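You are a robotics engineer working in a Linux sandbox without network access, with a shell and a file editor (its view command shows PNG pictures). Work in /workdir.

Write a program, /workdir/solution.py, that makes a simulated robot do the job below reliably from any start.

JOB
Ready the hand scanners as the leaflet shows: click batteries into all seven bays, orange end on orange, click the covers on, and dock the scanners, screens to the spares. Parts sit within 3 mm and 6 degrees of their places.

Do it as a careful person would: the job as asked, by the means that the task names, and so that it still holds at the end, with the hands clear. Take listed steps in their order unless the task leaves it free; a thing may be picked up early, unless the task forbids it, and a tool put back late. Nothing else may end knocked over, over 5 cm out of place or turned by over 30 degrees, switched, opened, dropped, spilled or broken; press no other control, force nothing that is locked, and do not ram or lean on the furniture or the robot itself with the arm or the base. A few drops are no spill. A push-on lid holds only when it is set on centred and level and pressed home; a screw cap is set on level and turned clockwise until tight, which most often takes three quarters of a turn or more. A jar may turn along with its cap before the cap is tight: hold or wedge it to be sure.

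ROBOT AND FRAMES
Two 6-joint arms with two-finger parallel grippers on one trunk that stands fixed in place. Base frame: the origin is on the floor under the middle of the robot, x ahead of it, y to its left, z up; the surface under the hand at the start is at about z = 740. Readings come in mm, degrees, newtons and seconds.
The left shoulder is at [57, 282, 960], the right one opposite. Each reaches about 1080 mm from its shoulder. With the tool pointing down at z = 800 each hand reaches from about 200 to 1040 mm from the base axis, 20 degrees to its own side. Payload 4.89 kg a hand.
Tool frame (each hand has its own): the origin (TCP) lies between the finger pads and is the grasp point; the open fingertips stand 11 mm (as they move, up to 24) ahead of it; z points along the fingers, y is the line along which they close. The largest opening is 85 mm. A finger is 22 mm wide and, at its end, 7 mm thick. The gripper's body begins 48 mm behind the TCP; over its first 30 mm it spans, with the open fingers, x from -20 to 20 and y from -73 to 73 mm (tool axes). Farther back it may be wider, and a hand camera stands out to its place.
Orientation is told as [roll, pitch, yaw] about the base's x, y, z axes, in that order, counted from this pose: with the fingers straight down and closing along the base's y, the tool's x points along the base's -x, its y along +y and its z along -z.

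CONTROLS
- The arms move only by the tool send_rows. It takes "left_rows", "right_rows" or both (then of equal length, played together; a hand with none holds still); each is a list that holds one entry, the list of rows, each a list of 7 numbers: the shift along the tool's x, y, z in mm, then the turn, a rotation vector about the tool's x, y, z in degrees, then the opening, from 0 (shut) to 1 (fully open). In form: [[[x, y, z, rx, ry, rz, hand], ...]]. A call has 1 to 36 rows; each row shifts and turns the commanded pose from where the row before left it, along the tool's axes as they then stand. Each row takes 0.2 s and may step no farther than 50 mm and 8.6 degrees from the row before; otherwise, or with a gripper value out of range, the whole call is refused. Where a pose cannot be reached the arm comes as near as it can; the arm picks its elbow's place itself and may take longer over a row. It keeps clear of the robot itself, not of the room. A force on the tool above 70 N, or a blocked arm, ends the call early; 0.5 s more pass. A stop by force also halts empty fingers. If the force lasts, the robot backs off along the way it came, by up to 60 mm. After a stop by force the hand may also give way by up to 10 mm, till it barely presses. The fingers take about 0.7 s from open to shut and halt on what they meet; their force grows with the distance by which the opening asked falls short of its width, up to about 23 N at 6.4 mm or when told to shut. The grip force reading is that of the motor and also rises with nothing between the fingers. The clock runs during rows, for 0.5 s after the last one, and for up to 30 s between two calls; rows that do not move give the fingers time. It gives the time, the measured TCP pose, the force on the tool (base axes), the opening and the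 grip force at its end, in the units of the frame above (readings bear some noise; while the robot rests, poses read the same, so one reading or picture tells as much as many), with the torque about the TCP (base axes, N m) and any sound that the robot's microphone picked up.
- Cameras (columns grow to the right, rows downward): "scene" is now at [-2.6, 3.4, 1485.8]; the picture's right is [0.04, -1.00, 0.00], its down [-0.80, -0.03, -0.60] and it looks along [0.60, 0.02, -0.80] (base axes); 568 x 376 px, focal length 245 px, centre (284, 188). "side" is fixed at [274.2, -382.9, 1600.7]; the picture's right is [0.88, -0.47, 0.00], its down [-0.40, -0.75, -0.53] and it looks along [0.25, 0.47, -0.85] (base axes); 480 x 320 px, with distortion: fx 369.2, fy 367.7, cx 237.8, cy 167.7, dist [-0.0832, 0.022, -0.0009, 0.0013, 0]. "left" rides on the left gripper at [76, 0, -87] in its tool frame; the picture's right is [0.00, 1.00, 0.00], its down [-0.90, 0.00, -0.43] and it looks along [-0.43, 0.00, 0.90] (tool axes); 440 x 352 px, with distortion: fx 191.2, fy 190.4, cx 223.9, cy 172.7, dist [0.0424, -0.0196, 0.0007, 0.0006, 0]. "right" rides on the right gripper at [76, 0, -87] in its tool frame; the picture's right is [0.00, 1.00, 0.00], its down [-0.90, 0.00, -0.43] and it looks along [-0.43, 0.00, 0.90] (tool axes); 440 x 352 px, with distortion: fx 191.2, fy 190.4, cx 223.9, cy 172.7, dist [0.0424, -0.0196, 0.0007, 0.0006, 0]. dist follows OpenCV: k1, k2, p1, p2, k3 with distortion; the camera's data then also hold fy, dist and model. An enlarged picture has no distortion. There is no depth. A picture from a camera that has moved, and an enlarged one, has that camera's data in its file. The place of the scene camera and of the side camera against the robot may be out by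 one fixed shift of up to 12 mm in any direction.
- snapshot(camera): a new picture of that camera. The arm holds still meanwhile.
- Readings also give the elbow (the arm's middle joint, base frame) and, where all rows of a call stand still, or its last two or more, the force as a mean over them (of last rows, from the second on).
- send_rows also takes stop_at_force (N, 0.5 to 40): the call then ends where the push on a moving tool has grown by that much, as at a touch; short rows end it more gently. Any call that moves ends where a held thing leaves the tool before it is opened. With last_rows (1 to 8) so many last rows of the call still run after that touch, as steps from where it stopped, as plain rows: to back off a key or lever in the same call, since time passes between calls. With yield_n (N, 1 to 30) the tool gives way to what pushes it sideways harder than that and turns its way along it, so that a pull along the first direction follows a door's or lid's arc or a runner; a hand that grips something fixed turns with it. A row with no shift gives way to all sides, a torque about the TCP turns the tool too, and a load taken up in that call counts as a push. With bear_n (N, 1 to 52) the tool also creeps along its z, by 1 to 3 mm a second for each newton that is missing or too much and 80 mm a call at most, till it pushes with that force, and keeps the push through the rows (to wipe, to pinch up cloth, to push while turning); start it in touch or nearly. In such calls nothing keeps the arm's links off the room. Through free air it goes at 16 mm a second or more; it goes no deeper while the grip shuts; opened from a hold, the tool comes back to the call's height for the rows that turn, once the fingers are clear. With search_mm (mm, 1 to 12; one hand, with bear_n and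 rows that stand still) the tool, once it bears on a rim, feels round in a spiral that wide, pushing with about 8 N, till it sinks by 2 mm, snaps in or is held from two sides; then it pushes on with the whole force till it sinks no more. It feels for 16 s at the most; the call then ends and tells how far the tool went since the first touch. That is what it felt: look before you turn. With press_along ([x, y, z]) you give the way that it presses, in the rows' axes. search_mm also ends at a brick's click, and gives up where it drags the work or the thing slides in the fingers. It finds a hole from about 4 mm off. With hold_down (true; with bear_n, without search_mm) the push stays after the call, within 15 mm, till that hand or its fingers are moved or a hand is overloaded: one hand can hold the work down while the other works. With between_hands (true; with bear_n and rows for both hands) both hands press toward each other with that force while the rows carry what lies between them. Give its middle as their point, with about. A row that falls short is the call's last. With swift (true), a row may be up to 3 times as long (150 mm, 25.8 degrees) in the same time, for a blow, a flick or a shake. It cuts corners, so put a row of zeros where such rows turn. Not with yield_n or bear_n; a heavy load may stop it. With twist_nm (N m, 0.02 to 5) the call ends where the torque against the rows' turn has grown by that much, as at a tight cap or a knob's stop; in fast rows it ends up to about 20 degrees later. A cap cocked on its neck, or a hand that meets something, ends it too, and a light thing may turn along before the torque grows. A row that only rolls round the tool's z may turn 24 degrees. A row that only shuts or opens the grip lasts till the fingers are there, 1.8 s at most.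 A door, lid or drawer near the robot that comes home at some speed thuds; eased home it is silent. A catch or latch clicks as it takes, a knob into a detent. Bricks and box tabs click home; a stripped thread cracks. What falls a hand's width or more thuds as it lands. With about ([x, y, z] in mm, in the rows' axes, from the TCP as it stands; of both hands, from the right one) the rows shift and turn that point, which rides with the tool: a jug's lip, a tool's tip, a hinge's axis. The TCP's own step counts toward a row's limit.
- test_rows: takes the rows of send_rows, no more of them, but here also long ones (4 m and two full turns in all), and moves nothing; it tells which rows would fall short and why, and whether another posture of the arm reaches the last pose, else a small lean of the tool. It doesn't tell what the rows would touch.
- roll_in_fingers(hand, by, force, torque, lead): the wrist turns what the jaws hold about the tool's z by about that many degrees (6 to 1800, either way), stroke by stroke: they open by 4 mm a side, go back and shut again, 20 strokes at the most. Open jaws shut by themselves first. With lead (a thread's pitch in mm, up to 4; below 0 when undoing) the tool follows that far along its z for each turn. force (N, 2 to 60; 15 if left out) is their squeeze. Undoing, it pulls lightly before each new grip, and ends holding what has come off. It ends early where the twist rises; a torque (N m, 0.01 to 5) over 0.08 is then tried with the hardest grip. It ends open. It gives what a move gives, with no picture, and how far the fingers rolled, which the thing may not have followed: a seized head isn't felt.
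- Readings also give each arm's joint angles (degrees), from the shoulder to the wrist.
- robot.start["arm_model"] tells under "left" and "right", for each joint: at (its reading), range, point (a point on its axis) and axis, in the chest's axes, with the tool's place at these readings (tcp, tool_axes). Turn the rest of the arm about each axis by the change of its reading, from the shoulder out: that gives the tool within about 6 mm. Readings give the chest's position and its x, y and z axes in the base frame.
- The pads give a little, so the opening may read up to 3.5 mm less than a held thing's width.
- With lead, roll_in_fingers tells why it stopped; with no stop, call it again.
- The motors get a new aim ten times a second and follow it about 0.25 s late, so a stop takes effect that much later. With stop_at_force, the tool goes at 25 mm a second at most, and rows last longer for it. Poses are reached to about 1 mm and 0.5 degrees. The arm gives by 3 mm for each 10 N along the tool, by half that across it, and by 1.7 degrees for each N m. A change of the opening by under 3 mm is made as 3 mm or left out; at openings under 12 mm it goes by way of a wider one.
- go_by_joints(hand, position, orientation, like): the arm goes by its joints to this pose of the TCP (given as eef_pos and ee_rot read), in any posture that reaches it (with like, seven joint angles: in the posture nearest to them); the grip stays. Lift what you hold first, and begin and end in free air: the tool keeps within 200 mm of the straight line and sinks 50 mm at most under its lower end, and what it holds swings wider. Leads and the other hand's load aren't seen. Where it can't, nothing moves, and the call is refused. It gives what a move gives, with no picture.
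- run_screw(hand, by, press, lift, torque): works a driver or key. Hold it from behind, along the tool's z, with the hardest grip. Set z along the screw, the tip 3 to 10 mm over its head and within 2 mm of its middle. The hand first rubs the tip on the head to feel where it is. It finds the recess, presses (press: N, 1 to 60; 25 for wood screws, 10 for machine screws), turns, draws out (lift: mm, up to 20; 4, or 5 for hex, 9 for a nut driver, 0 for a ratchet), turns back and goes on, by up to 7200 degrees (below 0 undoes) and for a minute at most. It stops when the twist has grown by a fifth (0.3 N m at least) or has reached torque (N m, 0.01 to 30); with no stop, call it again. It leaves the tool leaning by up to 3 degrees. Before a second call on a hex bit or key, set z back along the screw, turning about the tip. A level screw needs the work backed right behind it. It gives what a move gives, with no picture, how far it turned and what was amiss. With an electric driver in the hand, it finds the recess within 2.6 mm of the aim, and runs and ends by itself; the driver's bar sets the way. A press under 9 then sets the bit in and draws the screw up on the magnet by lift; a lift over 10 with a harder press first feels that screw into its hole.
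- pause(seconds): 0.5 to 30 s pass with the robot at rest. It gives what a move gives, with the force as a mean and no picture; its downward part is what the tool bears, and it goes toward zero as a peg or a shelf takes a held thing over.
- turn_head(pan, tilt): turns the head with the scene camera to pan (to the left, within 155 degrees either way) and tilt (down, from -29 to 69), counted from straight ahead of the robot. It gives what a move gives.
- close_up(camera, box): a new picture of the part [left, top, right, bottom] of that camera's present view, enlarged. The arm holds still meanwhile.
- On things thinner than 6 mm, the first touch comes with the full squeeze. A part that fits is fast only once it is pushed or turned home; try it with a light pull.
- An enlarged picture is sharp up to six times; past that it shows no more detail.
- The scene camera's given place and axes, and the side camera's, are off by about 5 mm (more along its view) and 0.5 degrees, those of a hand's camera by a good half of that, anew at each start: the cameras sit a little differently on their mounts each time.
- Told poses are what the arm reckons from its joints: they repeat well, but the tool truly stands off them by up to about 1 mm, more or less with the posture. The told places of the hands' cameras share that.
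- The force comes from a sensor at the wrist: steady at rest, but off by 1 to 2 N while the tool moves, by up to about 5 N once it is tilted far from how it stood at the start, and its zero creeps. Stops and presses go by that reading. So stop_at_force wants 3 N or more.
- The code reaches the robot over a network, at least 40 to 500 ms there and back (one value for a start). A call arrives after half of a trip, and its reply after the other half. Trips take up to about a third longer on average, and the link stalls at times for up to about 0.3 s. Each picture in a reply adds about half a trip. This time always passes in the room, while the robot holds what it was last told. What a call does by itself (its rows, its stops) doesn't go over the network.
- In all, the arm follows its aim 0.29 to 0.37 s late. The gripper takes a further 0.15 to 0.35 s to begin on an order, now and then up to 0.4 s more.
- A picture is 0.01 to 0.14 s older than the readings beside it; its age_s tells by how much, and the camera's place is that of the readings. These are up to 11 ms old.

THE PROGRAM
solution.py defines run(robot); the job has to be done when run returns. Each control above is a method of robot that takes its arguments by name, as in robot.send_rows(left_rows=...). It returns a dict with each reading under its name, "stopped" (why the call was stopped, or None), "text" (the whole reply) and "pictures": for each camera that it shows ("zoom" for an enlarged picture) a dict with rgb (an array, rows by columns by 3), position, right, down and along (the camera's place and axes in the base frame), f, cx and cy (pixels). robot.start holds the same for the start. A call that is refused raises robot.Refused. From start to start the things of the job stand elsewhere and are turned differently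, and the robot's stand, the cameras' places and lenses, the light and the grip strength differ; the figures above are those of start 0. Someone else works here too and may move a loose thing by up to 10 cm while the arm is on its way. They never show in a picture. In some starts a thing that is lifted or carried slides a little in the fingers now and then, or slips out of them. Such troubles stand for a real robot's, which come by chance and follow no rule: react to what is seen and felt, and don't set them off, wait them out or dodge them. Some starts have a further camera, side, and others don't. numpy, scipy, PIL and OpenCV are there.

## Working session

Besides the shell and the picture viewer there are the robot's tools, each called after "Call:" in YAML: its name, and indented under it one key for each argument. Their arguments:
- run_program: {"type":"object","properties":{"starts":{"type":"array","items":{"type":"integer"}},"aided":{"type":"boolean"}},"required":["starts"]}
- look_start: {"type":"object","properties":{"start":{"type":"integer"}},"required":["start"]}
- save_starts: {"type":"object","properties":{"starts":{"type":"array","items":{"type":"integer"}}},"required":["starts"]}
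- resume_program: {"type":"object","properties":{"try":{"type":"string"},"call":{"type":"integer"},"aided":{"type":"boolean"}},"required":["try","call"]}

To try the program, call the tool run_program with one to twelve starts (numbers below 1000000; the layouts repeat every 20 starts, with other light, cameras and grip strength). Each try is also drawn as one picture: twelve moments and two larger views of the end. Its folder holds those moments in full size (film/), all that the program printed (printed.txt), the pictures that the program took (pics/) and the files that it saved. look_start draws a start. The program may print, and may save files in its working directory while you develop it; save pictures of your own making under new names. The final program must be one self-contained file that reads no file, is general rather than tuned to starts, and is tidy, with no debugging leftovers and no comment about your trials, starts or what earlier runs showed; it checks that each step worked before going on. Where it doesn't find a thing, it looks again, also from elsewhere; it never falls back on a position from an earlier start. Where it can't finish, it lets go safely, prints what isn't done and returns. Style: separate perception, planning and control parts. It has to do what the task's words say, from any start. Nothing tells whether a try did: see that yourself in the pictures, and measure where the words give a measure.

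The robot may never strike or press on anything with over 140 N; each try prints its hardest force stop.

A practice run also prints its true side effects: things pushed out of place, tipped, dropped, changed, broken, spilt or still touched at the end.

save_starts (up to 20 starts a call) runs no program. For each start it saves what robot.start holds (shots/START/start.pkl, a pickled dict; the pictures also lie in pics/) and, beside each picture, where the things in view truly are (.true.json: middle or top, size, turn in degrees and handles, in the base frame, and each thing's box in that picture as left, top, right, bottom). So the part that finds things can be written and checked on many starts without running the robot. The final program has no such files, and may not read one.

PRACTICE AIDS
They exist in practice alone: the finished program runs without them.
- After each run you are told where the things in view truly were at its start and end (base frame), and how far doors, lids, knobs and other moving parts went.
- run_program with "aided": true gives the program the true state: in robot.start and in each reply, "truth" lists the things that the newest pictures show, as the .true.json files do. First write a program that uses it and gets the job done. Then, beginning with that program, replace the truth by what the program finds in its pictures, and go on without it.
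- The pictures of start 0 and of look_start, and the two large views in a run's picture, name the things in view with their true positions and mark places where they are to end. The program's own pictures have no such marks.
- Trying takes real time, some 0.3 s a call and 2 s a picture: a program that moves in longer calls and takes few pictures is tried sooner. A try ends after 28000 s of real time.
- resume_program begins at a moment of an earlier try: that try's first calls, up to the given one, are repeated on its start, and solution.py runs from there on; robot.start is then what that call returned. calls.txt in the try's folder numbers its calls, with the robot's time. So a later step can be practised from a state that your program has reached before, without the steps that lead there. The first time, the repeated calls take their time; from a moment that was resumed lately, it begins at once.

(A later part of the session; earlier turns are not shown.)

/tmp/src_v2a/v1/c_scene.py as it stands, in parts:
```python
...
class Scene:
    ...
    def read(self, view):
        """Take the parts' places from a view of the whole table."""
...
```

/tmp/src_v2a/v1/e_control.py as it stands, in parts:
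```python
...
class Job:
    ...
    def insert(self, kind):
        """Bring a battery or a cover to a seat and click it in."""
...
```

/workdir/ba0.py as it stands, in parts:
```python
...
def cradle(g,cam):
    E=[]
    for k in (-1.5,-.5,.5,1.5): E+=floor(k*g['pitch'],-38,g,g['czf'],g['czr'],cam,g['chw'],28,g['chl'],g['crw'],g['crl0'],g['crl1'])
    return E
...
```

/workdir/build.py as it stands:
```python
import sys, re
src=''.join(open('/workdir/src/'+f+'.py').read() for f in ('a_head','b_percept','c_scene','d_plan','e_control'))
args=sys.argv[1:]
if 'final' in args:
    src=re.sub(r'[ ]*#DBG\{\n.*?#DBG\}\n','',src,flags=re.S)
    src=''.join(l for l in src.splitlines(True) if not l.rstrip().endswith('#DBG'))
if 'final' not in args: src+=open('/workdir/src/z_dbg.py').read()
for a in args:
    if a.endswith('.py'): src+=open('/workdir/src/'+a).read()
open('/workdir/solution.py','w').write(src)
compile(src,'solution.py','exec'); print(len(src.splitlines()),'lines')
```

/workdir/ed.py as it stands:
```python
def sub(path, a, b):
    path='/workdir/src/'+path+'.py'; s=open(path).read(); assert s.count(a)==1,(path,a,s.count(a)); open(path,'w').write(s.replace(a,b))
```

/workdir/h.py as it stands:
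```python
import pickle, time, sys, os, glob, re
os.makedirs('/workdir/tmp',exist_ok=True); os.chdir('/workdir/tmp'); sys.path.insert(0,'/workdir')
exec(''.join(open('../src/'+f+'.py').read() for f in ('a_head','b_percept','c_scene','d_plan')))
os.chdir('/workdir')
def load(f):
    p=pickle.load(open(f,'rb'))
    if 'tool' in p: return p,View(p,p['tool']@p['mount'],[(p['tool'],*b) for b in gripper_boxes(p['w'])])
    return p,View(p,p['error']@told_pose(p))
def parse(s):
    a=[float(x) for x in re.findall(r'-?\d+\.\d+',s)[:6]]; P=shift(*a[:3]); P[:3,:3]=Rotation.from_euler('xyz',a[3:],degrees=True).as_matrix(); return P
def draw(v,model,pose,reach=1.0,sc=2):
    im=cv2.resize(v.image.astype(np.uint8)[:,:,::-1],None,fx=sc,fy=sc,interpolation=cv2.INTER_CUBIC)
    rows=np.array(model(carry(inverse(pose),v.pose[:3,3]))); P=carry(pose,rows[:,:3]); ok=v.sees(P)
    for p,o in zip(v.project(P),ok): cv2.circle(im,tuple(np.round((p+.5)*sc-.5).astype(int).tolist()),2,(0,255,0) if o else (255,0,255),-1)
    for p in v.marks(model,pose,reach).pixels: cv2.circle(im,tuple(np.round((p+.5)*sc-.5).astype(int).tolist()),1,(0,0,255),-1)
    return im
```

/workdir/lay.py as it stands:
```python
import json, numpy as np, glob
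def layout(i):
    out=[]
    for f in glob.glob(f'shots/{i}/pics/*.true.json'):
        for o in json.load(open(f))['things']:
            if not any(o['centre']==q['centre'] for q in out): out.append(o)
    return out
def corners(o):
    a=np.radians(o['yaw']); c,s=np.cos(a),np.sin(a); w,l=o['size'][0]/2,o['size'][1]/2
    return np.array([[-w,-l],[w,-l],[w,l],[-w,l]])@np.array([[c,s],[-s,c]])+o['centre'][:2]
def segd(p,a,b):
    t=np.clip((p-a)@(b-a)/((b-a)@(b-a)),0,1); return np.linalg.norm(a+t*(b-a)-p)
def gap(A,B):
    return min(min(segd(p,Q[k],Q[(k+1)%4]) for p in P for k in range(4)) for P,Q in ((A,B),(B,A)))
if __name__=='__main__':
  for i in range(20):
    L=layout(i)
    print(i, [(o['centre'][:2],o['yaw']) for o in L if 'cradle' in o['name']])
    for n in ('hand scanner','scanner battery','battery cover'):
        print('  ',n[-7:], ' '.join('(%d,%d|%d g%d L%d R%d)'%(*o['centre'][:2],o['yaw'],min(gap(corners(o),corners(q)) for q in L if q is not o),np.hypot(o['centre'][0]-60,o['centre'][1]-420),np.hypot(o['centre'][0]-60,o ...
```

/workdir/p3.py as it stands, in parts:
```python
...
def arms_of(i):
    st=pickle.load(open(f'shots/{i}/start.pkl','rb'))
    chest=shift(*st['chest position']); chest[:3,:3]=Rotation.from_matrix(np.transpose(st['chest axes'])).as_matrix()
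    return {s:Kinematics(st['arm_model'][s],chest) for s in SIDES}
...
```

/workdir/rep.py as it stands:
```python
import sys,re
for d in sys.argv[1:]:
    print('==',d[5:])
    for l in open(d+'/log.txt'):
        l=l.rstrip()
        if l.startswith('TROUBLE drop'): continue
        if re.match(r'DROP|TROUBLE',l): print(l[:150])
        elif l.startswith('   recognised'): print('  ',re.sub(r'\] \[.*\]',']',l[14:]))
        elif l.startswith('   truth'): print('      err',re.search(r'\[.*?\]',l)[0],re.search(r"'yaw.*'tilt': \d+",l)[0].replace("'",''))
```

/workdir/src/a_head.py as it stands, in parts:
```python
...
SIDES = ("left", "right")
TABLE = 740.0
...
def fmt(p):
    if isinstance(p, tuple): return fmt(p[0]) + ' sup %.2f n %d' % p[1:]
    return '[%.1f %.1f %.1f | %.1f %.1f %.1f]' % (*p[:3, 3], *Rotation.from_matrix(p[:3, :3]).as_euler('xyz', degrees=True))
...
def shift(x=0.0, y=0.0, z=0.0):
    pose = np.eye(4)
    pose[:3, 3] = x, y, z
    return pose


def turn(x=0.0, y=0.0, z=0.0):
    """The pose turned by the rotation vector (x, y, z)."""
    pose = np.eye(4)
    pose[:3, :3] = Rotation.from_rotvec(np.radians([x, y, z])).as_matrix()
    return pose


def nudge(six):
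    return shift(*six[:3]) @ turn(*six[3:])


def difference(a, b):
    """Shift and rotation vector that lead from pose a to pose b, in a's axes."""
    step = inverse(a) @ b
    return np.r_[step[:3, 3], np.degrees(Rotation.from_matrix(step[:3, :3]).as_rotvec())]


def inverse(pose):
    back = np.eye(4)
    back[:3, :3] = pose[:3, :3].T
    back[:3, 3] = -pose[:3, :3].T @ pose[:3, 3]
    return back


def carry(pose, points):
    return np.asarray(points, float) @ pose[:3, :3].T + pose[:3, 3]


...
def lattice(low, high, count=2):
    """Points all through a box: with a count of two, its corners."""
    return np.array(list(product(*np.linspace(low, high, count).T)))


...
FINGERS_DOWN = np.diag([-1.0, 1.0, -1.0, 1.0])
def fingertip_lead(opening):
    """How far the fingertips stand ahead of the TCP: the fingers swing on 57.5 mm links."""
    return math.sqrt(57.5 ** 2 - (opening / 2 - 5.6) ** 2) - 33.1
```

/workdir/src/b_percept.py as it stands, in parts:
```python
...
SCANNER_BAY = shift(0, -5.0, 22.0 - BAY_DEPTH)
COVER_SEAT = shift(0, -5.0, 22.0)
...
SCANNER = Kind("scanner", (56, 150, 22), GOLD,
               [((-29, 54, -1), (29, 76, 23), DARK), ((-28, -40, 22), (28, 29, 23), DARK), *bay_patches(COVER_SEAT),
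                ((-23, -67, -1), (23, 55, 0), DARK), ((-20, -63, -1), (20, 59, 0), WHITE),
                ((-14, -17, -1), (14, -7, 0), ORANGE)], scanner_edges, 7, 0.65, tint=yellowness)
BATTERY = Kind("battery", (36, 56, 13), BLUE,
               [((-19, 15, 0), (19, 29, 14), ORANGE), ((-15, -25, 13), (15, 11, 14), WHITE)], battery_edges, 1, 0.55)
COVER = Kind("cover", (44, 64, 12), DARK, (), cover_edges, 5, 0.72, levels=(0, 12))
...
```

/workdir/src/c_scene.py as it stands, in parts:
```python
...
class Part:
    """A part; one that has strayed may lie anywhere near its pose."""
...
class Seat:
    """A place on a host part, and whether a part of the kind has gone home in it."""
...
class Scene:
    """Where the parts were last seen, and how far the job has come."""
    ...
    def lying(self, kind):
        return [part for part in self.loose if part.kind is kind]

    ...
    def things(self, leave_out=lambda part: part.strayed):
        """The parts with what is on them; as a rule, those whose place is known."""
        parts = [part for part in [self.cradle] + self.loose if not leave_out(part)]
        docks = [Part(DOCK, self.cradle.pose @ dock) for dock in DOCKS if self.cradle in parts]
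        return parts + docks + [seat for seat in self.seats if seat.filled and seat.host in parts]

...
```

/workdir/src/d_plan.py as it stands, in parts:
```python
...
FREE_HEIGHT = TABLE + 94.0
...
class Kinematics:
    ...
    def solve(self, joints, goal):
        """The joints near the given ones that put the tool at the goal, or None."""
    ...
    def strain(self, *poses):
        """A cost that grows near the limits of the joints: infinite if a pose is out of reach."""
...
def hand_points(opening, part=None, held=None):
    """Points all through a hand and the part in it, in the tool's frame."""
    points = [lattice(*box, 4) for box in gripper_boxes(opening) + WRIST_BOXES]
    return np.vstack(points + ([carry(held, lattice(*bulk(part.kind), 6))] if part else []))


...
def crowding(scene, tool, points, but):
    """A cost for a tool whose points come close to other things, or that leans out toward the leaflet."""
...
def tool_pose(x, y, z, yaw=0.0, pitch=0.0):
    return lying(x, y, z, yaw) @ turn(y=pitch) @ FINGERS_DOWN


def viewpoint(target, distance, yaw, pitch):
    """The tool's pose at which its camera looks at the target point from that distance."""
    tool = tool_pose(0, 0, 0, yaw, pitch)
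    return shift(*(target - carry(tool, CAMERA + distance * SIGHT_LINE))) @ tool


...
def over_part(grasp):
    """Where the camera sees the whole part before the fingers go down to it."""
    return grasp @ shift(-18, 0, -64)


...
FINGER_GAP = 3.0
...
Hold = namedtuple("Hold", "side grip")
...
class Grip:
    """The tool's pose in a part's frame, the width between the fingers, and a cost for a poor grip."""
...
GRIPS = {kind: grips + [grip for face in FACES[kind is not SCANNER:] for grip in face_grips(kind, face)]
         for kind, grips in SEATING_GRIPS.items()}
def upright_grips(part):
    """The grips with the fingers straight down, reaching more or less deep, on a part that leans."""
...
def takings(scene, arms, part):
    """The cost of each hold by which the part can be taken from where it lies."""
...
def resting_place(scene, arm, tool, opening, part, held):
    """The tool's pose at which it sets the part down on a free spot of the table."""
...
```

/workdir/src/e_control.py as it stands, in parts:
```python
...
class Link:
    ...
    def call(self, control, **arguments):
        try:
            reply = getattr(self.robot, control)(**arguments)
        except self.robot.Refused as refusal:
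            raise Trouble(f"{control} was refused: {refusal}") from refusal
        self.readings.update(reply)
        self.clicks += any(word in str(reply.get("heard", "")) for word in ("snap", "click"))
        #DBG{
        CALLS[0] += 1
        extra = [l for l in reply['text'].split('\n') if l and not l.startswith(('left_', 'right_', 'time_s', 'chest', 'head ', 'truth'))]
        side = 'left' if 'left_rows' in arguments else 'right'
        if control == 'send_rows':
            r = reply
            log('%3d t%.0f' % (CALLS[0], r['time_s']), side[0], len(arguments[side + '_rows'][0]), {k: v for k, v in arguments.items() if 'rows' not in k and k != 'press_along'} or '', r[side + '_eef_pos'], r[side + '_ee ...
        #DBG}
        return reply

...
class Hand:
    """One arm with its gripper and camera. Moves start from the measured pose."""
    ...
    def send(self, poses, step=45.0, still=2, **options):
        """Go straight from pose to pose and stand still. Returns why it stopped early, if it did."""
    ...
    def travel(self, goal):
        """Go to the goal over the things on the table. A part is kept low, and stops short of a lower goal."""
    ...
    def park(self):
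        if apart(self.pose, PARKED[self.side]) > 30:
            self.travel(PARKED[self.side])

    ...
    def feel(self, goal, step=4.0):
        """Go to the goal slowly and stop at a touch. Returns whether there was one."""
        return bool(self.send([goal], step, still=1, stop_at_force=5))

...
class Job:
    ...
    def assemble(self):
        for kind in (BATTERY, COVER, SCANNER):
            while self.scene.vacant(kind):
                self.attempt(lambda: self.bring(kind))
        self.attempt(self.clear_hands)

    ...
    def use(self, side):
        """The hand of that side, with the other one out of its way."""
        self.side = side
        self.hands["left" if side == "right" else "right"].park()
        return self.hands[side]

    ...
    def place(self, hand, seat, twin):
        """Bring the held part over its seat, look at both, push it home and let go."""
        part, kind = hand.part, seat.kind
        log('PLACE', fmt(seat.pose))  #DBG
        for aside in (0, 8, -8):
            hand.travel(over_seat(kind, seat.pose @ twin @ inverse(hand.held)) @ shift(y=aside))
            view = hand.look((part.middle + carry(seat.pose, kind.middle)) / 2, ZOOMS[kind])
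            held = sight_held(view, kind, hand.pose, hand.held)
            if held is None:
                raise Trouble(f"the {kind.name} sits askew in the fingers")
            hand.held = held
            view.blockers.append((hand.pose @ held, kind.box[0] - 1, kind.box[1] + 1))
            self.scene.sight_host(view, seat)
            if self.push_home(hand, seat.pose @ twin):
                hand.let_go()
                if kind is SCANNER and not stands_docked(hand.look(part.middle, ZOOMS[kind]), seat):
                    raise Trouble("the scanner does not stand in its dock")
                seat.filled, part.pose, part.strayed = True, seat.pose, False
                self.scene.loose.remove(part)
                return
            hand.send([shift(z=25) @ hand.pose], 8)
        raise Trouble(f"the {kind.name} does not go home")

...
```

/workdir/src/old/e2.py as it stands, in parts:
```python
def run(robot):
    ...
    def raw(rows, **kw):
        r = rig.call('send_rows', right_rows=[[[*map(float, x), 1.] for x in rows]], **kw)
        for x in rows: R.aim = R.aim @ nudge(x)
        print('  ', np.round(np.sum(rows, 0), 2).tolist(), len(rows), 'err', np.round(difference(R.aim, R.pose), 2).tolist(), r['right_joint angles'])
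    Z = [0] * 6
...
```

```bash
cd /workdir; cat > dry.py <<'EOF'
# kinematic dry run of the whole job on made-up layouts
import sys, os, pickle, time, io, contextlib
os.makedirs('/workdir/tmp/dry',exist_ok=True); os.chdir('/workdir/tmp/dry'); sys.path.insert(0,'/workdir')
exec(''.join(open('/workdir/src/'+f+'.py').read() for f in ('a_head','b_percept','c_scene','d_plan','e_control')))
os.chdir('/workdir')
from lay import layout, corners, gap
log=lambda *a: None
KN={'hand scanner':SCANNER,'scanner battery':BATTERY,'battery cover':COVER}
def made_up(rng):
    L=layout(int(rng.integers(20))); c0=[o for o in L if 'cradle' in o['name']][0]
    cr=dict(c0,centre=[rng.uniform(625,815),rng.uniform(-125,125),762],yaw=rng.uniform(-103,-77)); d=np.subtract(cr['centre'],c0['centre'])
    out=[cr]
    for o in [o for n in KN for o in L if o['name']==n]:
        for k in range(3000):
            q=dict(o,centre=list(o['centre']+d+np.r_[rng.normal(0,15+k/15,2),0]),yaw=rng.uniform(-180,180) if o['name']!='hand scanner' or rng.random()<0.4 else o['yaw']+rng.normal(0,8))
            rel=np.subtract(q['centre'],cr['centre'])
            if -300<rel[0]<160 and abs(rel[1])<400 and all(gap(corners(q),corners(p))>16 and not any(cv2.pointPolygonTest(np.float32(corners(a)),tuple(map(float,x)),False)>0 for a,b in ((p,q),(q,p)) for x in lattice((0,0),(1,1),5)@(corners(b)[[1,3]]-corners(b)[0])+corners(b)[0]) for p in out): break
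        out.append(q)
    return out
class Fake:
    class Refused(Exception): pass
    def __init__(s,i):
        s.start=pickle.load(open(f'shots/{i}/start.pkl','rb')); s.r=dict(s.start); s.notes=[]
    def send_rows(s,**a):
        side='left' if 'left_rows' in a else 'right'; hand=s.job.hands[side]; arm=hand.arm; pose=hand.pose
        J=np.array(s.r[side+'_joint angles'],float); j=J[arm.moving]
        for row in a[side+'_rows'][0]:
            assert np.linalg.norm(row[:3])<=50 and np.linalg.norm(row[3:6])<=8.6
            pose=pose@nudge(row[:6]); k=arm.solve(j,pose)
            if k is None or (k<arm.limits[:,0]).any() or (k>arm.limits[:,1]).any(): s.notes.append('reach '+side+fmt(pose))
            else: j=k
            if 'stop_at_force' in a or hand.part and s.seating: continue
            P=carry(pose,hand_points(max(hand.opening,hand.width),hand.part,hand.held))
            for t in s.job.scene.things(lambda p:p is hand.part):
                Q=carry(inverse(t.pose),P)
                if np.all((Q>t.kind.box[0]+0.5)&(Q<t.kind.box[1]-0.5),1).any() and not any(h.part is t or h.part is getattr(t,'host',0) for h in s.job.hands.values()): s.notes.append('hit '+t.kind.name+' '+side+fmt(pose))
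        J[arm.moving]=j; op=row[6]*85
        s.r.update({side+'_joint angles':J.tolist(),side+'_eef_pos':pose[:3,3].tolist(),side+'_ee_rot':Rotation.from_matrix((pose@FINGERS_DOWN)[:3,:3]).as_euler('xyz',degrees=True).tolist(),
                    side+'_grip_width':op if op else s.widths[side],'stopped':None,'text':'','heard':'click' if 'bear_n' in a else ''})
        return dict(s.r)
_take=Hand.take
def take(self,part,grip): self.link.robot.widths[self.side]=grip.width; _take(self,part,grip)
Hand.take=take
Hand.look=lambda self,p,z: type('V',(),{'blockers':[]})()
sight=lambda v,p:p.pose; sight_held=lambda v,k,t,h:h; stands_docked=lambda v,s:True; Scene.sight_host=lambda *a:None
_ph=Job.push_home
def ph(self,*a):
    self.link.robot.seating=True
    try: return _ph(self,*a)
    finally: self.link.robot.seating=False
Job.push_home=ph
_let=Hand.let_go
Job.overview=lambda s:None
def review(self,v):
    for p in self.loose: p.strayed=False
Scene.review=review
_nt=next_transfer
def next_transfer(*a):
    w=_nt(*a); COSTS.append(''.join(h.side[0] for h in w.holds)+str(round(w.cost))); return w
for seed in range(int(sys.argv[1]),int(sys.argv[2])):
    rng=np.random.default_rng(seed); L=made_up(rng); robot=Fake(int(rng.integers(20))); job=robot.job=Job(robot); robot.widths={}; robot.seating=False; COSTS=[]
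    sc=job.scene; sc.cradle.pose=lying(*L[0]['centre'][:2],TABLE,L[0]['yaw']); sc.cradle.strayed=False
    sc.loose=[Part(KN[o['name']],lying(*o['centre'][:2],TABLE,o['yaw'])) for o in L[1:]]; sc.spots=[p.pose[:2,3] for p in sc.loose]
    sc.seats+=[seat for p in sc.lying(SCANNER) for seat in (Seat(BATTERY,p,SCANNER_BAY),Seat(COVER,p,COVER_SEAT))]
    sc.foreign_gaps=np.full((1,1),500.0); sc.first_view=type('V',(),{'pixels':lambda s,p:(np.zeros(len(p),int),)*2})()
    buf=io.StringIO(); t=time.time()
    with contextlib.redirect_stdout(buf):
        try:
            for h in job.hands.values(): h.park()
            for side in SIDES:
                hand=job.use(side); target=carry(sc.cradle.pose,(0,-38,16)); n=0
                for distance, yaw, pitch in ((180, 75, 10), (235, 0, 0), (180, 0, 20), (180, -75, 10)):
                    goal = viewpoint(target, distance, yaw, pitch)
                    if hand.arm.strain(goal) < math.inf: hand.travel(goal); n+=1
                COSTS.append(f'cal{n}')
            job.assemble(); ok='ok'
        except Trouble as e: ok='FAIL '+str(e)
    tr=buf.getvalue().splitlines()
    bad=ok!='ok' or tr or robot.notes or 'cal2' in COSTS or 'cal1' in COSTS
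    print(seed,ok,np.round(L[0]['centre'][:2]),round(L[0]['yaw']),*([' '.join(COSTS),len(tr),set(tr),len(robot.notes),robot.notes[:1]] if bad else []),flush=True)
EOF
export OMP_NUM_THREADS=1 OPENBLAS_NUM_THREADS=1; time timeout 500 python3 dry.py 0 4 2>&1 | tail -20
```

```text
0 ok [ 676. -115.] -103 cal4 cal4 r39 r48 r52 l29 l44 l47 l55 l27 l33 r28 lr352 lr363 lr366 0 set() 3 ['hit scanner right[465.9 69.4 784.0 | 180.0 0.0 -48.4]']
1 ok [806. -89.] -78 cal2 cal4 r30 r31 r33 r53 r58 l30 l54 l23 l28 l34 lr363 lr365 lr371 0 set() 3 ['hit scanner right[604.1 82.8 784.0 | 180.0 0.0 -3.6]']
2 ok [682.  79.] -101 cal4 cal4 r30 r31 r40 r44 l32 l42 l73 l60 r26 r46 rl356 lr405 rl359 0 set() 3 ['hit scanner right[448.0 234.9 784.0 | -180.0 0.0 172.5]']
3 ok [670.  75.] -88 cal4 cal4 r43 r43 r58 l31 l34 l39 l42 l46 r36 r44 rl361 rl364 rl376 0 set() 3 ['hit scanner right[427.8 230.0 784.0 | 180.0 0.0 -8.1]']
real	0m57.156s
user	0m56.930s
sys	0m0.096s
```

```bash
cd /workdir; python3 - <<'EOF'
s=open('dry.py').read()
s=s.replace("    try: return _ph(self,*a)\n","    try: r=_ph(self,*a); a[0].send([shift(z=3)@a[0].pose]); return r\n")
open('dry.py','w').write(s)
EOF
export OMP_NUM_THREADS=1 OPENBLAS_NUM_THREADS=1; (timeout 560 python3 dry.py 0 36 > tmp/dry1.txt 2>&1 &) ; timeout 560 python3 dry.py 100 136 > tmp/dry2.txt 2>&1; sleep 5; cat tmp/dry1.txt tmp/dry2.txt | awk 'length>32' | cut -c1-330; cat tmp/dry1.txt tmp/dry2.txt | wc -l
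```

```text
1 ok [806. -89.] -78 cal2 cal4 r30 r31 r33 r53 r58 l30 l54 l23 l28 l34 lr363 lr365 lr371 0 set() 0 []
19 FAIL too many troubles [801. -57.] -101 cal3 cal4 r31 r31 r38 r43 r45 r52 l41 l100 r24 12 {'Trouble: no cover can be brought to its place.'} 0 []
105 ok [ 813. -101.] -90 cal2 cal4 r28 r34 r38 r48 r58 l25 l47 l27 l30 l50 lr362 lr362 lr374 0 set() 0 []
116 ok [792. 114.] -78 cal4 cal2 r35 r45 r53 l30 l31 l35 l54 l34 r28 r40 rl365 lr386 rl370 0 set() 0 []
124 ok [774. 117.] -84 cal4 cal2 r34 r41 l34 l35 l36 l38 l50 l31 l33 r27 lr375 rl362 rl380 0 set() 0 []
126 ok [ 804. -108.] -78 cal2 cal4 r29 r42 r44 r47 r49 r55 r83 l28 l33 l59 lr364 lr364 lr371 0 set() 0 []
68
```

```bash
cd /workdir; cat > /tmp/q.py <<'EOF'
import sys; sys.argv=['x','19','20']
exec(open('/workdir/dry.py').read())
for p in sc.loose: 
    print(p.kind.name,fmt(p.pose), len(takings(sc,job.arms,p)))
import glob
for n in ('battery cover','scanner battery','hand scanner'):
    R=[(round(o['centre'][0]-c['centre'][0]),round(o['centre'][1]-c['centre'][1]),o['centre'][0]) for i in range(20) for L in [layout(i)] for c in L if 'cradle' in c['name'] for o in L if o['name']==n]
    print(n,np.min(R,0),np.max(R,0),sorted(R,key=lambda r:-r[2])[:4])
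print(sorted((o['centre'][:2],o['yaw']) for i in range(20) for o in layout(i) if 'cradle' in o['name']))
EOF
python3 /tmp/q.py
```

```text
19 FAIL too many troubles [801. -57.] -101 cal3 cal4 r31 r31 r38 r43 r45 r52 l41 l100 r24 12 {'Trouble: no cover can be brought to its place.'} 0 []
scanner [640.0 228.7 740.0 | 0.0 0.0 -74.5] 12
scanner [588.1 124.7 740.0 | 0.0 0.0 -84.6] 12
scanner [609.2 -48.4 740.0 | 0.0 0.0 -86.5] 12
cover [952.0 184.1 740.0 | 0.0 0.0 37.2] 0
battery cover [-290. -271.  393.] [163. 403. 839.] [(163, 235, 839.0), (30, 237, 824.0), (82, 208, 823.0), (124, 258, 801.0)]
scanner battery [-297. -341.  369.] [126.  43. 920.] [(126, -196, 920.0), (104, -218, 799.0), (118, -246, 796.0), (99, -244, 795.0)]
hand scanner [-244.   -3.  428.] [ 89. 338. 741.] [(89, 317, 741.0), (37, 275, 697.0), (-92, 338, 620.0), (-182, 286, 612.0)]
[([639.0, -33.0], -90.0), ([639.0, 105.0], -94.0), ([642.0, 77.0], -96.0), ([652.0, -81.0], -92.0), ([659.0, 50.0], -87.0), ([660.0, -75.0], -89.0), ([676.0, -28.0], -89.0), ([677.0, 50.0], -90.0), ([678.0, 42.0], -87.0), ([687.0, -57.0], -89.0), ([695.0, -1.0], -84.0), ([696.0, -2.0], -98.0), ([707.0, -59.0], -80.0), ([707.0, 60.0], -98.0), ([709.0, -108.0], -92.0), ([712.0, -33.0], -79.0), ([714.0, 49.0], -83.0), ([726.0, -26.0], -85.0), ([741.0, 11.0], -85.0), ([794.0, -52.0], -92.0)]
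```

```bash
cd /workdir; cat > /tmp/q.py <<'EOF'
import sys; sys.argv=['x']
exec(open('/workdir/p3.py').read())
for i in (0,15):
  arm=arms_of(i)['left']; print(arm.limits.tolist(), arm.points[0])
  for y in (0,184,350):
    for z,pitch in ((768,0),(834,0),(768,-20),(834,-20),(768,20)):
        def far(f): return max([x for x in range(700,1200,5) if f(tool_pose(x,y,z,0,pitch))] or [0])
        def ok(p):
            j=arm.solve(arm.rest,p); return j is not None and (j>arm.limits[:,0]).all() and (j<arm.limits[:,1]).all()
        print(y,z,pitch,far(lambda p:arm.strain(p)<1e9),far(ok),end=' | ')
    print()
EOF
python3 /tmp/q.py
```

```text
[[-170.0, 170.0], [-95.0, 112.0], [2.0, 164.0], [-66.0, 273.0], [-170.0, 170.0], [-175.0, 175.0]] [ 60.1 420.1 960. ]
0 768 0 870 885 | 0 834 0 860 875 | 0 768 -20 945 960 | 0 834 -20 945 960 | 0 768 20 780 790 | 
184 768 0 940 955 | 184 834 0 935 945 | 184 768 -20 1020 1030 | 184 834 -20 1015 1030 | 184 768 20 850 860 | 
350 768 0 970 980 | 350 834 0 960 975 | 350 768 -20 1045 1060 | 350 834 -20 1045 1055 | 350 768 20 880 890 | 
[[-170.0, 170.0], [-95.0, 112.0], [2.0, 164.0], [-66.0, 273.0], [-170.0, 170.0], [-175.0, 175.0]] [ 59.8 420.2 959.9]
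0 768 0 870 880 | 0 834 0 860 875 | 0 768 -20 945 960 | 0 834 -20 945 955 | 0 768 20 780 790 | 
184 768 0 940 950 | 184 834 0 930 945 | 184 768 -20 1020 1030 | 184 834 -20 1015 1025 | 184 768 20 850 860 | 
350 768 0 970 980 | 350 834 0 960 975 | 350 768 -20 1045 1060 | 350 834 -20 1045 1055 | 350 768 20 880 890 | 
```

```bash
cd /workdir; cat > /tmp/e.py <<'EOF'
from ed import sub
sub('d_plan', '''def alike(first, second):''', '''def leaning_grips(kind):
    """The grips with which the tool leans about its fingertips, and so reaches farther."""
    for grip, lean in product(GRIPS[kind], (20, -20)):
        lead = fingertip_lead(grip.width)
        yield Grip(grip.tool @ shift(z=lead - 2) @ turn(y=lean) @ shift(z=-lead), grip.width, grip.cost)


def alike(first, second):''')
sub('d_plan', '''    """The cost of each hold by which the part can be taken from where it lies."""
    costs = {}
    for grip in [*GRIPS[part.kind], *upright_grips(part)]:
        grasp = part.pose @ grip.tool
        if grasp[2, 2] < -0.6:
            cost = crowding(scene, grasp, hand_points(grip.width + 2 * FINGER_GAP), part)
            cost += grip.cost + 200 * (1 + grasp[2, 2]) + 200 * sum(alike(grasp, failed) for failed in part.failed_grasps)
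            costs.update({Hold(side, grip): cost + arms[side].strain(grasp, over_part(grasp)) for side in SIDES})
    return {hold: cost for hold, cost in costs.items() if cost < math.inf}
''', '''    """The cost of each hold by which the part can be taken from where it lies."""
    def costs(grips):
        for grip in grips:
            grasp = part.pose @ grip.tool
            if grasp[2, 2] < -0.6:
                cost = grip.cost + crowding(scene, grasp, hand_points(grip.width + 2 * FINGER_GAP), part)
                cost += 200 * (1 + grasp[2, 2] + sum(alike(grasp, failed) for failed in part.failed_grasps))
                for side in SIDES:
                    strain = arms[side].strain(grasp, over_part(grasp))
                    if strain < math.inf:
                        yield Hold(side, grip), cost + strain

    return dict(costs([*GRIPS[part.kind], *upright_grips(part)])) or dict(costs(leaning_grips(part.kind)))
''')
sub('e_control', "            except Trouble as trouble:\n                print(f\"Trouble: {trouble}.\")\n                log(", "            except (Trouble, ValueError) as trouble:\n                print(f\"Trouble: {trouble}.\")\n                log(")
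EOF
PYTHONPATH=. python3 /tmp/e.py; cat > /tmp/q.py <<'EOF'
import sys; sys.argv=['x','19','20']
s=open('/workdir/dry.py').read().replace("Job.overview=","_lg=Hand.let_go\nJob.overview=")
exec(s)
print(COSTS)
EOF
python3 /tmp/q.py
```

```text
19 FAIL too many troubles [801. -57.] -101 cal3 cal4 r31 r31 r38 r43 r45 r52 l41 l100 r24 l100078 l790 l790 l790 l790 l790 l790 l790 l790 l790 l790 l790 12 {'Trouble: the cover has to be laid down and taken anew.'} 0 []
['cal3', 'cal4', 'r31', 'r31', 'r38', 'r43', 'r45', 'r52', 'l41', 'l100', 'r24', 'l100078', 'l790', 'l790', 'l790', 'l790', 'l790', 'l790', 'l790', 'l790', 'l790', 'l790', 'l790']
```

```bash
cd /workdir; sed -i 's/for p in self.loose: p.strayed=False/for p in self.loose: p.strayed=False; p.pose=levelled(p.pose)/' dry.py; python3 /tmp/q.py
```

```text
19 FAIL too many troubles [801. -57.] -101 cal3 cal4 r31 r31 r38 r43 r45 r52 l41 l100 r24 l100078 l100045 l100045 l100045 l100045 l100045 l100045 l100045 l100045 l100045 l100045 l100045 12 {'Trouble: the cover has to be laid down and taken anew.'} 0 []
['cal3', 'cal4', 'r31', 'r31', 'r38', 'r43', 'r45', 'r52', 'l41', 'l100', 'r24', 'l100078', 'l100045', 'l100045', 'l100045', 'l100045', 'l100045', 'l100045', 'l100045', 'l100045', 'l100045', 'l100045', 'l100045']
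```

```bash
cd /workdir; cat > /tmp/e.py <<'EOF'
from ed import sub
sub('d_plan', '''def resting_place(scene, arm, tool, opening, part, held):
    """The tool's pose at which it sets the part down on a free spot of the table."""
''', '''def resting_place(scene, arms, side, tool, opening, part, held):
    """The tool's pose at which it sets the part down on a free spot of the table, if possible in reach of both arms."""
    def cost(goal):
        above = tool_pose(*goal[:2, 3], FREE_HEIGHT)
        strain = arms[side].strain(goal) + sum(min(arm.strain(above), 100) for arm in arms.values())
        return 3 * crowding(scene, shift(z=1) @ goal, points, part) + strain + np.linalg.norm(difference(tool, goal)) / 10

''')
sub('d_plan', '''    goals = [lying(*spot, 0, yaw) @ rest for spot in scene.spots for yaw in range(0, 360, 45)]
    return min(goals, key=lambda goal: 3 * crowding(scene, shift(z=1) @ goal, points, part) + arm.strain(goal)
               + np.linalg.norm(difference(tool, goal)) / 10)
''', '''    return min((lying(*spot, 0, yaw) @ rest for spot in scene.spots for yaw in range(0, 360, 45)), key=cost)
''')
sub('e_control', "resting_place(self.scene, hand.arm, hand.pose,", "resting_place(self.scene, self.arms, hand.side, hand.pose,")
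EOF
PYTHONPATH=. python3 /tmp/e.py; python3 /tmp/q.py
```

```text
19 ok [801. -57.] -101 cal3 cal4 r31 r31 r38 r43 r45 r52 l41 l100 r24 l100078 r25 rl374 lr358 lr370 1 {'Trouble: the cover has to be laid down and taken anew.'} 0 []
['cal3', 'cal4', 'r31', 'r31', 'r38', 'r43', 'r45', 'r52', 'l41', 'l100', 'r24', 'l100078', 'r25', 'rl374', 'lr358', 'lr370']
```

```bash
cd /workdir; cat > src/x_lean.py <<'EOF'

# ---- practice only: force leaning grips now and then
LEAN = dict(battery=1, cover=1, scanner=1)
_takings = takings
def takings(scene, arms, part):
    if LEAN[part.kind.name] and part.lies_flat:
        keepg, GRIPS_ = GRIPS[part.kind], list(leaning_grips(part.kind))
        GRIPS[part.kind] = GRIPS_
        try: return _takings(scene, arms, part)
        finally: GRIPS[part.kind] = keepg
    return _takings(scene, arms, part)
_pick = Job.pick
def pick(self, part, hold):
    LEAN[part.kind.name] = 0
    return _pick(self, part, hold)
Job.pick = pick
EOF
python3 build.py x_drop.py x_lean.py
```

```text
1758 lines
```

Call:
run_program:
  starts: [35,26,31,33]
  aided: true

```text
start 35: the program ran to its end; ended at 896 s after 428 calls; force stops 0; side effects: none; picture: runs/023_start35/film.png
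truly, at the start (base frame, mm): charging cradle middle [794.0, -52.0, 762.0], turned -92.0 degrees; hand scanner middle [612.0, 234.0, 751.0], turned -95.0 degrees; hand scanner middle [594.0, 128.0, 751.0], turned -68.0 degrees; hand scanner middle [598.0, 20.0, 751.0], turned -89.0 degrees; scanner battery middle [616.0, -56.0, 746.0], turned -14.0 degrees; scanner battery middle [769.0, -279.0, 746.0], turned -66.0 degrees; scanner battery middle [541.0, -298.0, 746.0], turned -178.0 degrees; scanner battery middle [685.0, -362.0, 746.0], turned 171.0 degrees; scanner battery middle [522.0, -158.0, 746.0], turned 11.0 degrees; scanner battery middle [655.0, -281.0, 746.0], turned -90.0 degrees; scanner battery middle [920.0, -248.0, 746.0], turned 138.0 degrees; battery cover middle [824.0, 185.0, 746.0], turned 152.0 degrees; battery cover middle [746.0, 288.0, 746.0], turned -153.0 degrees; battery cover middle [534.0, -65.0, 746.0], turned -129.0 degrees; bearing block middle [611.0, 360.0, 751.0], turned -92.0 degrees; bearing block middle [555.0, 360.0, 751.0], turned -87.0 degrees
truly, at the end (base frame, mm): charging cradle middle [794.0, -52.0, 762.0], turned -92.0 degrees; hand scanner middle [841.0, -53.0, 831.0], turned 88.0 degrees; hand scanner middle [845.0, 36.0, 831.0], turned 88.0 degrees; hand scanner middle [838.0, -143.0, 831.0], turned 88.0 degrees; scanner battery middle [760.0, 45.0, 763.0], turned -92.0 degrees; scanner battery middle [753.0, -146.0, 763.0], turned -92.0 degrees; scanner battery middle [852.0, -144.0, 827.0], turned 88.0 degrees; scanner battery middle [755.0, -83.0, 763.0], turned -92.0 degrees; scanner battery middle [859.0, 35.0, 827.0], turned 88.0 degrees; scanner battery middle [758.0, -19.0, 763.0], turned -92.0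 degrees; scanner battery middle [854.0, -54.0, 827.0], turned 88.0 degrees; battery cover middle [858.0, -54.0, 827.0], turned 88.0 degrees; battery cover middle [862.0, 35.0, 827.0], turned 88.0 degrees; battery cover middle [856.0, -144.0, 827.0], turned 88.0 degrees; guide rail middle [547.0, 670.0, 751.0], turned -90.0 degrees; guide rail middle [613.0, 670.0, 751.0], turned -90.0 degrees
Trouble: the battery has to be laid down and taken anew.
Trouble: drop.
Trouble: the cover has to be laid down and taken anew.
Trouble: drop.
Trouble: drop.
Trouble: drop.
Trouble: drop.

start 26: the program ran to its end; ended at 1239 s after 551 calls; force stops 0; side effects: none; picture: runs/023_start26/film.png
truly, at the start (base frame, mm): charging cradle middle [678.0, 42.0, 762.0], turned -87.0 degrees; hand scanner middle [439.0, 345.0, 751.0], turned -28.0 degrees; hand scanner middle [478.0, 183.0, 751.0], turned -89.0 degrees; hand scanner middle [488.0, 40.0, 751.0], turned 75.0 degrees; scanner battery middle [519.0, -90.0, 746.0], turned 159.0 degrees; scanner battery middle [796.0, -204.0, 746.0], turned -169.0 degrees; scanner battery middle [519.0, -263.0, 746.0], turned -84.0 degrees; scanner battery middle [689.0, -189.0, 746.0], turned -6.0 degrees; scanner battery middle [537.0, -182.0, 746.0], turned -108.0 degrees; scanner battery middle [432.0, -227.0, 746.0], turned 58.0 degrees; scanner battery middle [598.0, -265.0, 746.0], turned 20.0 degrees; battery cover middle [630.0, 256.0, 746.0], turned -108.0 degrees; battery cover middle [795.0, 369.0, 746.0], turned 125.0 degrees; battery cover middle [640.0, 377.0, 746.0], turned 6.0 degrees; red end stop middle [635.0, 480.0, 771.0], turned 0.0 degrees; bearing block middle [567.0, 460.0,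 751.0], turned -90.0 degrees
truly, at the end (base frame, mm): charging cradle middle [678.0, 42.0, 762.0], turned -87.0 degrees; hand scanner middle [721.0, 135.0, 831.0], turned 93.0 degrees; hand scanner middle [731.0, -46.0, 831.0], turned 92.0 degrees; hand scanner middle [726.0, 44.0, 831.0], turned 93.0 degrees; scanner battery middle [636.0, 136.0, 763.0], turned -87.0 degrees; scanner battery middle [734.0, 135.0, 827.0], turned 93.0 degrees; scanner battery middle [642.0, 8.0, 763.0], turned -87.0 degrees; scanner battery middle [646.0, -56.0, 763.0], turned -87.0 degrees; scanner battery middle [639.0, 72.0, 763.0], turned -87.0 degrees; scanner battery middle [739.0, 45.0, 827.0], turned 93.0 degrees; scanner battery middle [744.0, -46.0, 827.0], turned 92.0 degrees; battery cover middle [748.0, -45.0, 827.0], turned 92.0 degrees; battery cover middle [743.0, 45.0, 827.0], turned 93.0 degrees; battery cover middle [738.0, 135.0, 827.0], turned 93.0 degrees; bearing block middle [455.0, 570.0, 751.0], turned -93.0 degrees; short divider middle [559.0, -605.0, 775.0], turned -90.0 degrees
Trouble: the battery has to be laid down and taken anew.
Trouble: drop.
Trouble: the battery slipped out of the right hand.
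Trouble: drop.
Trouble: the cover has to be laid down and taken anew.
Trouble: drop.
Trouble: drop.
Trouble: drop.
Trouble: drop.
Trouble: drop.
Trouble: the scanner slipped out of the right hand.

start 31: the program ran to its end; ended at 1006 s after 472 calls; force stops 0; side effects: none; picture: runs/023_start31/film.png
truly, at the start (base frame, mm): charging cradle middle [676.0, -27.0, 762.0], turned -89.0 degrees; hand scanner middle [505.0, 279.0, 751.0], turned -70.0 degrees; hand scanner middle [458.0, 163.0, 751.0], turned -91.0 degrees; hand scanner middle [502.0, -5.0, 751.0], turned -89.0 degrees; scanner battery middle [524.0, -178.0, 746.0], turned 26.0 degrees; scanner battery middle [652.0, -325.0, 746.0], turned -72.0 degrees; scanner battery middle [529.0, -276.0, 746.0], turned -29.0 degrees; scanner battery middle [474.0, -90.0, 746.0], turned -38.0 degrees; scanner battery middle [742.0, -262.0, 746.0], turned -133.0 degrees; scanner battery middle [633.0, -221.0, 746.0], turned 110.0 degrees; scanner battery middle [438.0, -296.0, 746.0], turned -107.0 degrees; battery cover middle [839.0, 207.0, 746.0], turned -47.0 degrees; battery cover middle [774.0, 297.0, 746.0], turned -104.0 degrees; battery cover middle [469.0, 80.0, 746.0], turned -99.0 degrees; red end stop middle [635.0, 380.0, 771.0], turned 0.0 degrees; bearing block middle [567.0, 360.0, 751.0], turned -90.0 degrees
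truly, at the end (base frame, mm): charging cradle middle [720.0, -1.0, 762.0], turned -91.0 degrees; hand scanner middle [768.0, 89.0, 831.0], turned 89.0 degrees; hand scanner middle [767.0, -2.0, 831.0], turned 90.0 degrees; hand scanner middle [766.0, -92.0, 831.0], turned 89.0 degrees; scanner battery middle [780.0, -2.0, 827.0], turned 90.0 degrees; scanner battery middle [682.0, -97.0, 763.0], turned -91.0 degrees; scanner battery middle [683.0, 31.0, 763.0], turned -90.0 degrees; scanner battery middle [780.0, -92.0, 827.0], turned 89.0 degrees; scanner battery middle [682.0, -33.0, 763.0], turned -90.0 degrees; scanner battery middle [782.0, 89.0, 827.0], turned 89.0 degrees; scanner battery middle [683.0, 95.0, 763.0], turned -91.0 degrees; battery cover middle [783.0, -92.0, 827.0], turned 89.0 degrees; battery cover middle [785.0, 89.0, 827.0], turned -91.0 degrees; battery cover middle [784.0, -2.0, 827.0], turned 90.0 degrees; guide rail middle [447.0, 670.0, 751.0], turned -90.0 degrees; guide rail middle [513.0, 670.0, 751.0], turned -90.0 degrees
Trouble: the cradle is not where it was seen.
Trouble: the battery has to be laid down and taken anew.
Trouble: drop.
Trouble: the cover has to be laid down and taken anew.
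Trouble: drop.
Trouble: drop.
Trouble: drop.
Trouble: drop.

start 33: the program ran to its end; ended at 1093 s after 517 calls; force stops 0; side effects: none; picture: runs/023_start33/film.png
truly, at the start (base frame, mm): charging cradle middle [707.0, 60.0, 762.0], turned -98.0 degrees; hand scanner middle [539.0, 336.0, 751.0], turned 2.0 degrees; hand scanner middle [490.0, 206.0, 751.0], turned 87.0 degrees; hand scanner middle [495.0, 127.0, 751.0], turned -91.0 degrees; scanner battery middle [557.0, -56.0, 746.0], turned 92.0 degrees; scanner battery middle [593.0, -161.0, 746.0], turned -112.0 degrees; scanner battery middle [489.0, -176.0, 746.0], turned 44.0 degrees; scanner battery middle [669.0, -157.0, 746.0], turned -158.0 degrees; scanner battery middle [427.0, -41.0, 746.0], turned 67.0 degrees; scanner battery middle [633.0, -237.0, 746.0], turned 42.0 degrees; scanner battery middle [758.0, -187.0, 746.0], turned 14.0 degrees; battery cover middle [451.0, 326.0, 746.0], turned -68.0 degrees; battery cover middle [719.0, 333.0, 746.0], turned 132.0 degrees; battery cover middle [503.0, 39.0, 746.0], turned -127.0 degrees; red end stop middle [635.0, 480.0, 771.0], turned 0.0 degrees; bearing block middle [567.0, 460.0, 751.0], turned -90.0 degrees
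truly, at the end (base frame, mm): charging cradle middle [707.0, 60.0, 762.0], turned -98.0 degrees; hand scanner middle [753.0, 52.0, 831.0], turned 82.0 degrees; hand scanner middle [767.0, 142.0, 831.0], turned 82.0 degrees; hand scanner middle [741.0, -37.0, 831.0], turned 81.0 degrees; scanner battery middle [780.0, 140.0, 827.0], turned 82.0 degrees; scanner battery middle [684.0, 160.0, 763.0], turned -98.0 degrees; scanner battery middle [754.0, -39.0, 827.0], turned 81.0 degrees; scanner battery middle [665.0, 33.0, 763.0], turned -98.0 degrees; scanner battery middle [767.0, 50.0, 827.0], turned 82.0 degrees; scanner battery middle [674.0, 97.0, 763.0], turned -98.0 degrees; scanner battery middle [656.0, -30.0, 763.0], turned -98.0 degrees; battery cover middle [784.0, 139.0, 827.0], turned 82.0 degrees; battery cover middle [770.0, 50.0, 827.0], turned 82.0 degrees; battery cover middle [758.0, -39.0, 827.0], turned -99.0 degrees; bearing block middle [455.0, 570.0, 751.0], turned -93.0 degrees; short divider middle [559.0, -605.0, 775.0], turned -90.0 degrees
Trouble: the battery has to be laid down and taken anew.
Trouble: drop.
Trouble: drop.
Trouble: the cover has to be laid down and taken anew.
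Trouble: drop.
Trouble: drop.
Trouble: the right hand missed the cover.
Trouble: drop.
Trouble: drop.
Trouble: drop.
```

```bash
cd /workdir; python3 rep.py runs/023_start33 | cut -c1-120; grep -B7 "TROUBLE the right hand missed" runs/023_start33/log.txt | cut -c1-200; for s in 35 26 31; do python3 rep.py runs/023_start$s | grep -A1 -v "^DROP\|^TROUBLE\|err" | awk '{printf "%s%s", $0, (/err/ ? "\n" : " ")}' | sed 's/  */ /g' | cut -c1-170; done
```

```text
== 023_start33
TROUBLE the battery has to be laid down and taken anew
   battery [668.2 -158.0 739.3 | -0.3 -0.1 -179.6] 0.65 False
      err [-0.2  0.   0.2] yaw: -180.0, tilt: 0
DROP battery 2 7
   battery [656.2 -30.2 757.0 | -0.0 -0.7 -98.2] 0.78 False
      err [-0.2  0.1  0.5] yaw: -98.0, tilt: 0
DROP battery 8 16
   battery [521.6 119.0 761.6 | -0.3 -1.4 16.7] 0.64 False
      err [ 0.6 -1.  -0.1] yaw: 17.0, tilt: 0
TROUBLE the cover has to be laid down and taken anew
   cover [501.7 40.8 739.5 | -0.1 -0.6 45.2] 1.05 False
      err [0.3 0.3 0.5] yaw: -135.0, tilt: 0
DROP cover 2 7
   cover [539.8 319.0 765.8 | 8.3 3.0 0.7] 0.81 False
      err [-0.1 -1.1  1.2] yaw: 1.0, tilt: 8
DROP cover 0 7
   scanner [496.5 127.1 739.4 | 0.4 -0.5 -91.5] 0.42 False
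      err [-0.4 -0.2  0.6] yaw: -91.0, tilt: 0
   cover [536.0 125.7 765.9 | 7.6 0.6 88.3] 0.67 False
      err [0.2 0.3 1.1] yaw: 89.0, tilt: 8
TROUBLE the right hand missed the cover
   cover [457.7 380.2 739.0 | -0.0 0.2 109.6] 0.98 False
      err [ 0.3 -0.2  1. ] yaw: -70.0, tilt: 0
DROP scanner 17 22
   scanner [519.2 -25.5 739.3 | -0.1 0.2 -116.4] 0.77 False
      err [-0.1  0.5  0.7] yaw: -116.0, tilt: 0
DROP scanner 17 22
   scanner [514.4 157.0 738.9 | -0.1 0.3 -45.3] 0.75 False
      err [-1.4 -0.9  1.1] yaw: -45.0, tilt: 0
DROP scanner 4 22
   scanner [569.4 143.6 774.0 | 72.2 84.5 17.1] 0.71 False
      err [-0.6  0.4  1.7] yaw: 34.0, tilt: 90
PICK cover [452.5 327.3 740.0 | -0.0 -0.0 -68.2] 36 [('right', '[0.0 0.0 26.0 | 180.0 0.0 -90.0]')]
329 t672 r 10  [469.0, 333.5, 829.6] [0.0, -0.2, 21.9] F [-0.8, -0.6, 0.4] w 49.5 0.0 
      like cover 0.88 [450.7 326.5 740.0 | 0.0 0.0 -68.2]
   sight cover [451.0 325.7 740.0 | -0.0 -0.0 -67.8] sup 1.00 n 54 was [452.5 327.3 740.0 | -0.0 -0.0 -68.2]
331 t673 r 3  [451.1, 325.5, 810.1] [0.2, 0.2, 21.9] F [0.3, 0.1, 0.4] w 49.5 0.0 
332 t676 r 10 {'stop_at_force': 5} [451.3, 325.7, 766.9] [-0.2, 0.4, 22.4] F [-0.5, 0.0, 0.9] w 49.5 0.0 
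333 t678 r 1  [451.1, 325.7, 767.0] [-0.1, 0.4, 22.4] F [-0.5, -0.6, 0.3] w 0.0 22.6 
TROUBLE the right hand missed the cover
== 023_start35 TROUBLE the battery has to be laid down and taken anew battery [769.0 -278.4 739.5 | -0.0 0.3 -45.1] 0.79 False err [-0. -0.6 -0. ] yaw: -45.0, tilt: 0
-- battery [626.5 21.6 762.3 | -1.9 3.4 -88.1] 0.72 False err [ 0.3 -0.2 -0.8] yaw: -89.0, tilt: 0
-- cover [615.8 -56.2 739.9 | 0.5 0.5 -179.7] 0.98 False err [0.2 0.1 0.1] yaw: -180.0, tilt: 0
-- cover [643.2 -48.0 739.3 | -0.5 0.0 25.3] 1.01 False err [-0.2 -0.1 0.7] yaw: -155.0, tilt: 0
-- cover [651.3 17.8 764.8 | -9.9 1.7 -84.1] 0.68 False err [0.7 0.3 1.3] yaw: -84.0, tilt: 10
-- cover [579.1 -36.7 740.4 | -0.6 0.3 -88.3] 0.94 False err [ 0.8 -0.3 -0.4] yaw: -88.0, tilt: 0
-- scanner [626.9 119.6 739.5 | -0.2 0.4 -117.5] 0.7 False err [-0.9 0.5 0.5] yaw: -118.0, tilt: 0
== 023_start26 TROUBLE the battery has to be laid down and taken anew battery [689.6 -188.7 739.5 | -1.9 -0.7 -0.2] 0.77 False err [ 0.5 -0.5 -0. ] yaw: 0.0, tilt: 0
-- battery [568.1 9.5 753.9 | -31.8 1.9 -105.3] 0.65 False err [-0.4 -0.4 0.6] yaw: -105.0, tilt: 31
-- battery [568.4 0.6 753.5 | -29.8 2.0 -104.9] 0.65 False err [-0.5 0.4 -0.1] yaw: -104.0, tilt: 29
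-- battery [509.8 -32.7 739.9 | -0.1 1.0 72.6] 0.73 False err [ 0.2 -0.4 -0.4] yaw: 72.0, tilt: 0
-- cover [628.5 255.3 739.2 | 0.1 0.0 45.5] 1.05 False err [ 0.5 -0.3 0.8] yaw: -135.0, tilt: 0
-- scanner [477.5 182.2 740.1 | -0.3 -1.5 -89.0] 0.42 False err [ 0.4 0.5 -0.1] yaw: -89.0, tilt: 0
 cover [508.1 183.1 765.5 | 8.2 0.8 91.5] 0.71 False err [ 0.1 -0.2 1.5] yaw: -89.0, tilt: 8
-- scanner [488.4 41.1 740.0 | -0.7 -0.5 75.4] 0.55 False err [-0.2 -0.1 0. ] yaw: 75.0, tilt: 0
 cover [552.1 23.5 761.7 | -0.7 0.1 77.4] 0.88 False err [-0.1 0.5 0.3] yaw: 77.0, tilt: 0
-- scanner [434.5 -128.0 773.7 | -178.3 2.3 84.0] 0.76 False err [-0.2 0.4 0.2] yaw: 84.0, tilt: 180
-- scanner [545.3 -76.4 774.3 | 178.0 0.2 53.2] 0.83 False err [-0.6 0.6 1.7] yaw: 53.0, tilt: 178
-- scanner [646.7 -34.1 804.3 | 178.1 -0.1 109.7] 0.71 False err [-1.1 -0. -0.3] yaw: 110.0, tilt: 178
-- scanner [490.3 40.0 738.8 | -0.1 0.1 75.7] 0.76 False err [-0.3 -0. 1.2] yaw: 76.0, tilt: 0
== 023_start31 TROUBLE the cradle is not where it was seen cradle [720.8 -0.5 744.0 | 3.1 -0.5 -90.4] 0.78 False err [-0.4 -0.6 10. ] yaw: -91.0, tilt: 0
-- battery [630.9 -220.4 739.4 | -0.1 1.1 135.3] 0.73 False err [0.2 0.3 0.1] yaw: 135.0, tilt: 0
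-- battery [683.2 31.2 756.5 | -0.1 -2.7 -90.8] 0.68 False err [-0.3 -0.5 1. ] yaw: -90.0, tilt: 0
-- cover [473.8 -87.4 739.6 | 0.2 -0.3 135.2] 1.02 False err [ 0.1 -0.6 0.4] yaw: -45.0, tilt: 0
-- cover [638.0 298.2 741.4 | 2.7 -1.8 -89.6] 0.41 False err [ 0.3 0.6 -1.3] yaw: -89.0, tilt: 0
 cover [638.0 299.3 739.5 | -0.4 0.6 -89.3] 0.94 False err [-0.1 -0.3 0.5] yaw: -89.0, tilt: 0
-- scanner [525.2 -94.4 740.0 | -0.5 0.1 -144.1] 0.76 False err [-0.2 0.5 -0. ] yaw: -144.0, tilt: 0
-- scanner [575.0 -0.3 773.6 | -178.6 66.8 -175.3] 0.72 False err [-1.1 -2.2 0.7] yaw: -176.0, tilt: 116
-- scanner [590.7 -177.8 739.2 | -0.1 -0.4 -108.4] 0.75 False err [-0.7 -0.2 0.8] yaw: -108.0, tilt: 0
```

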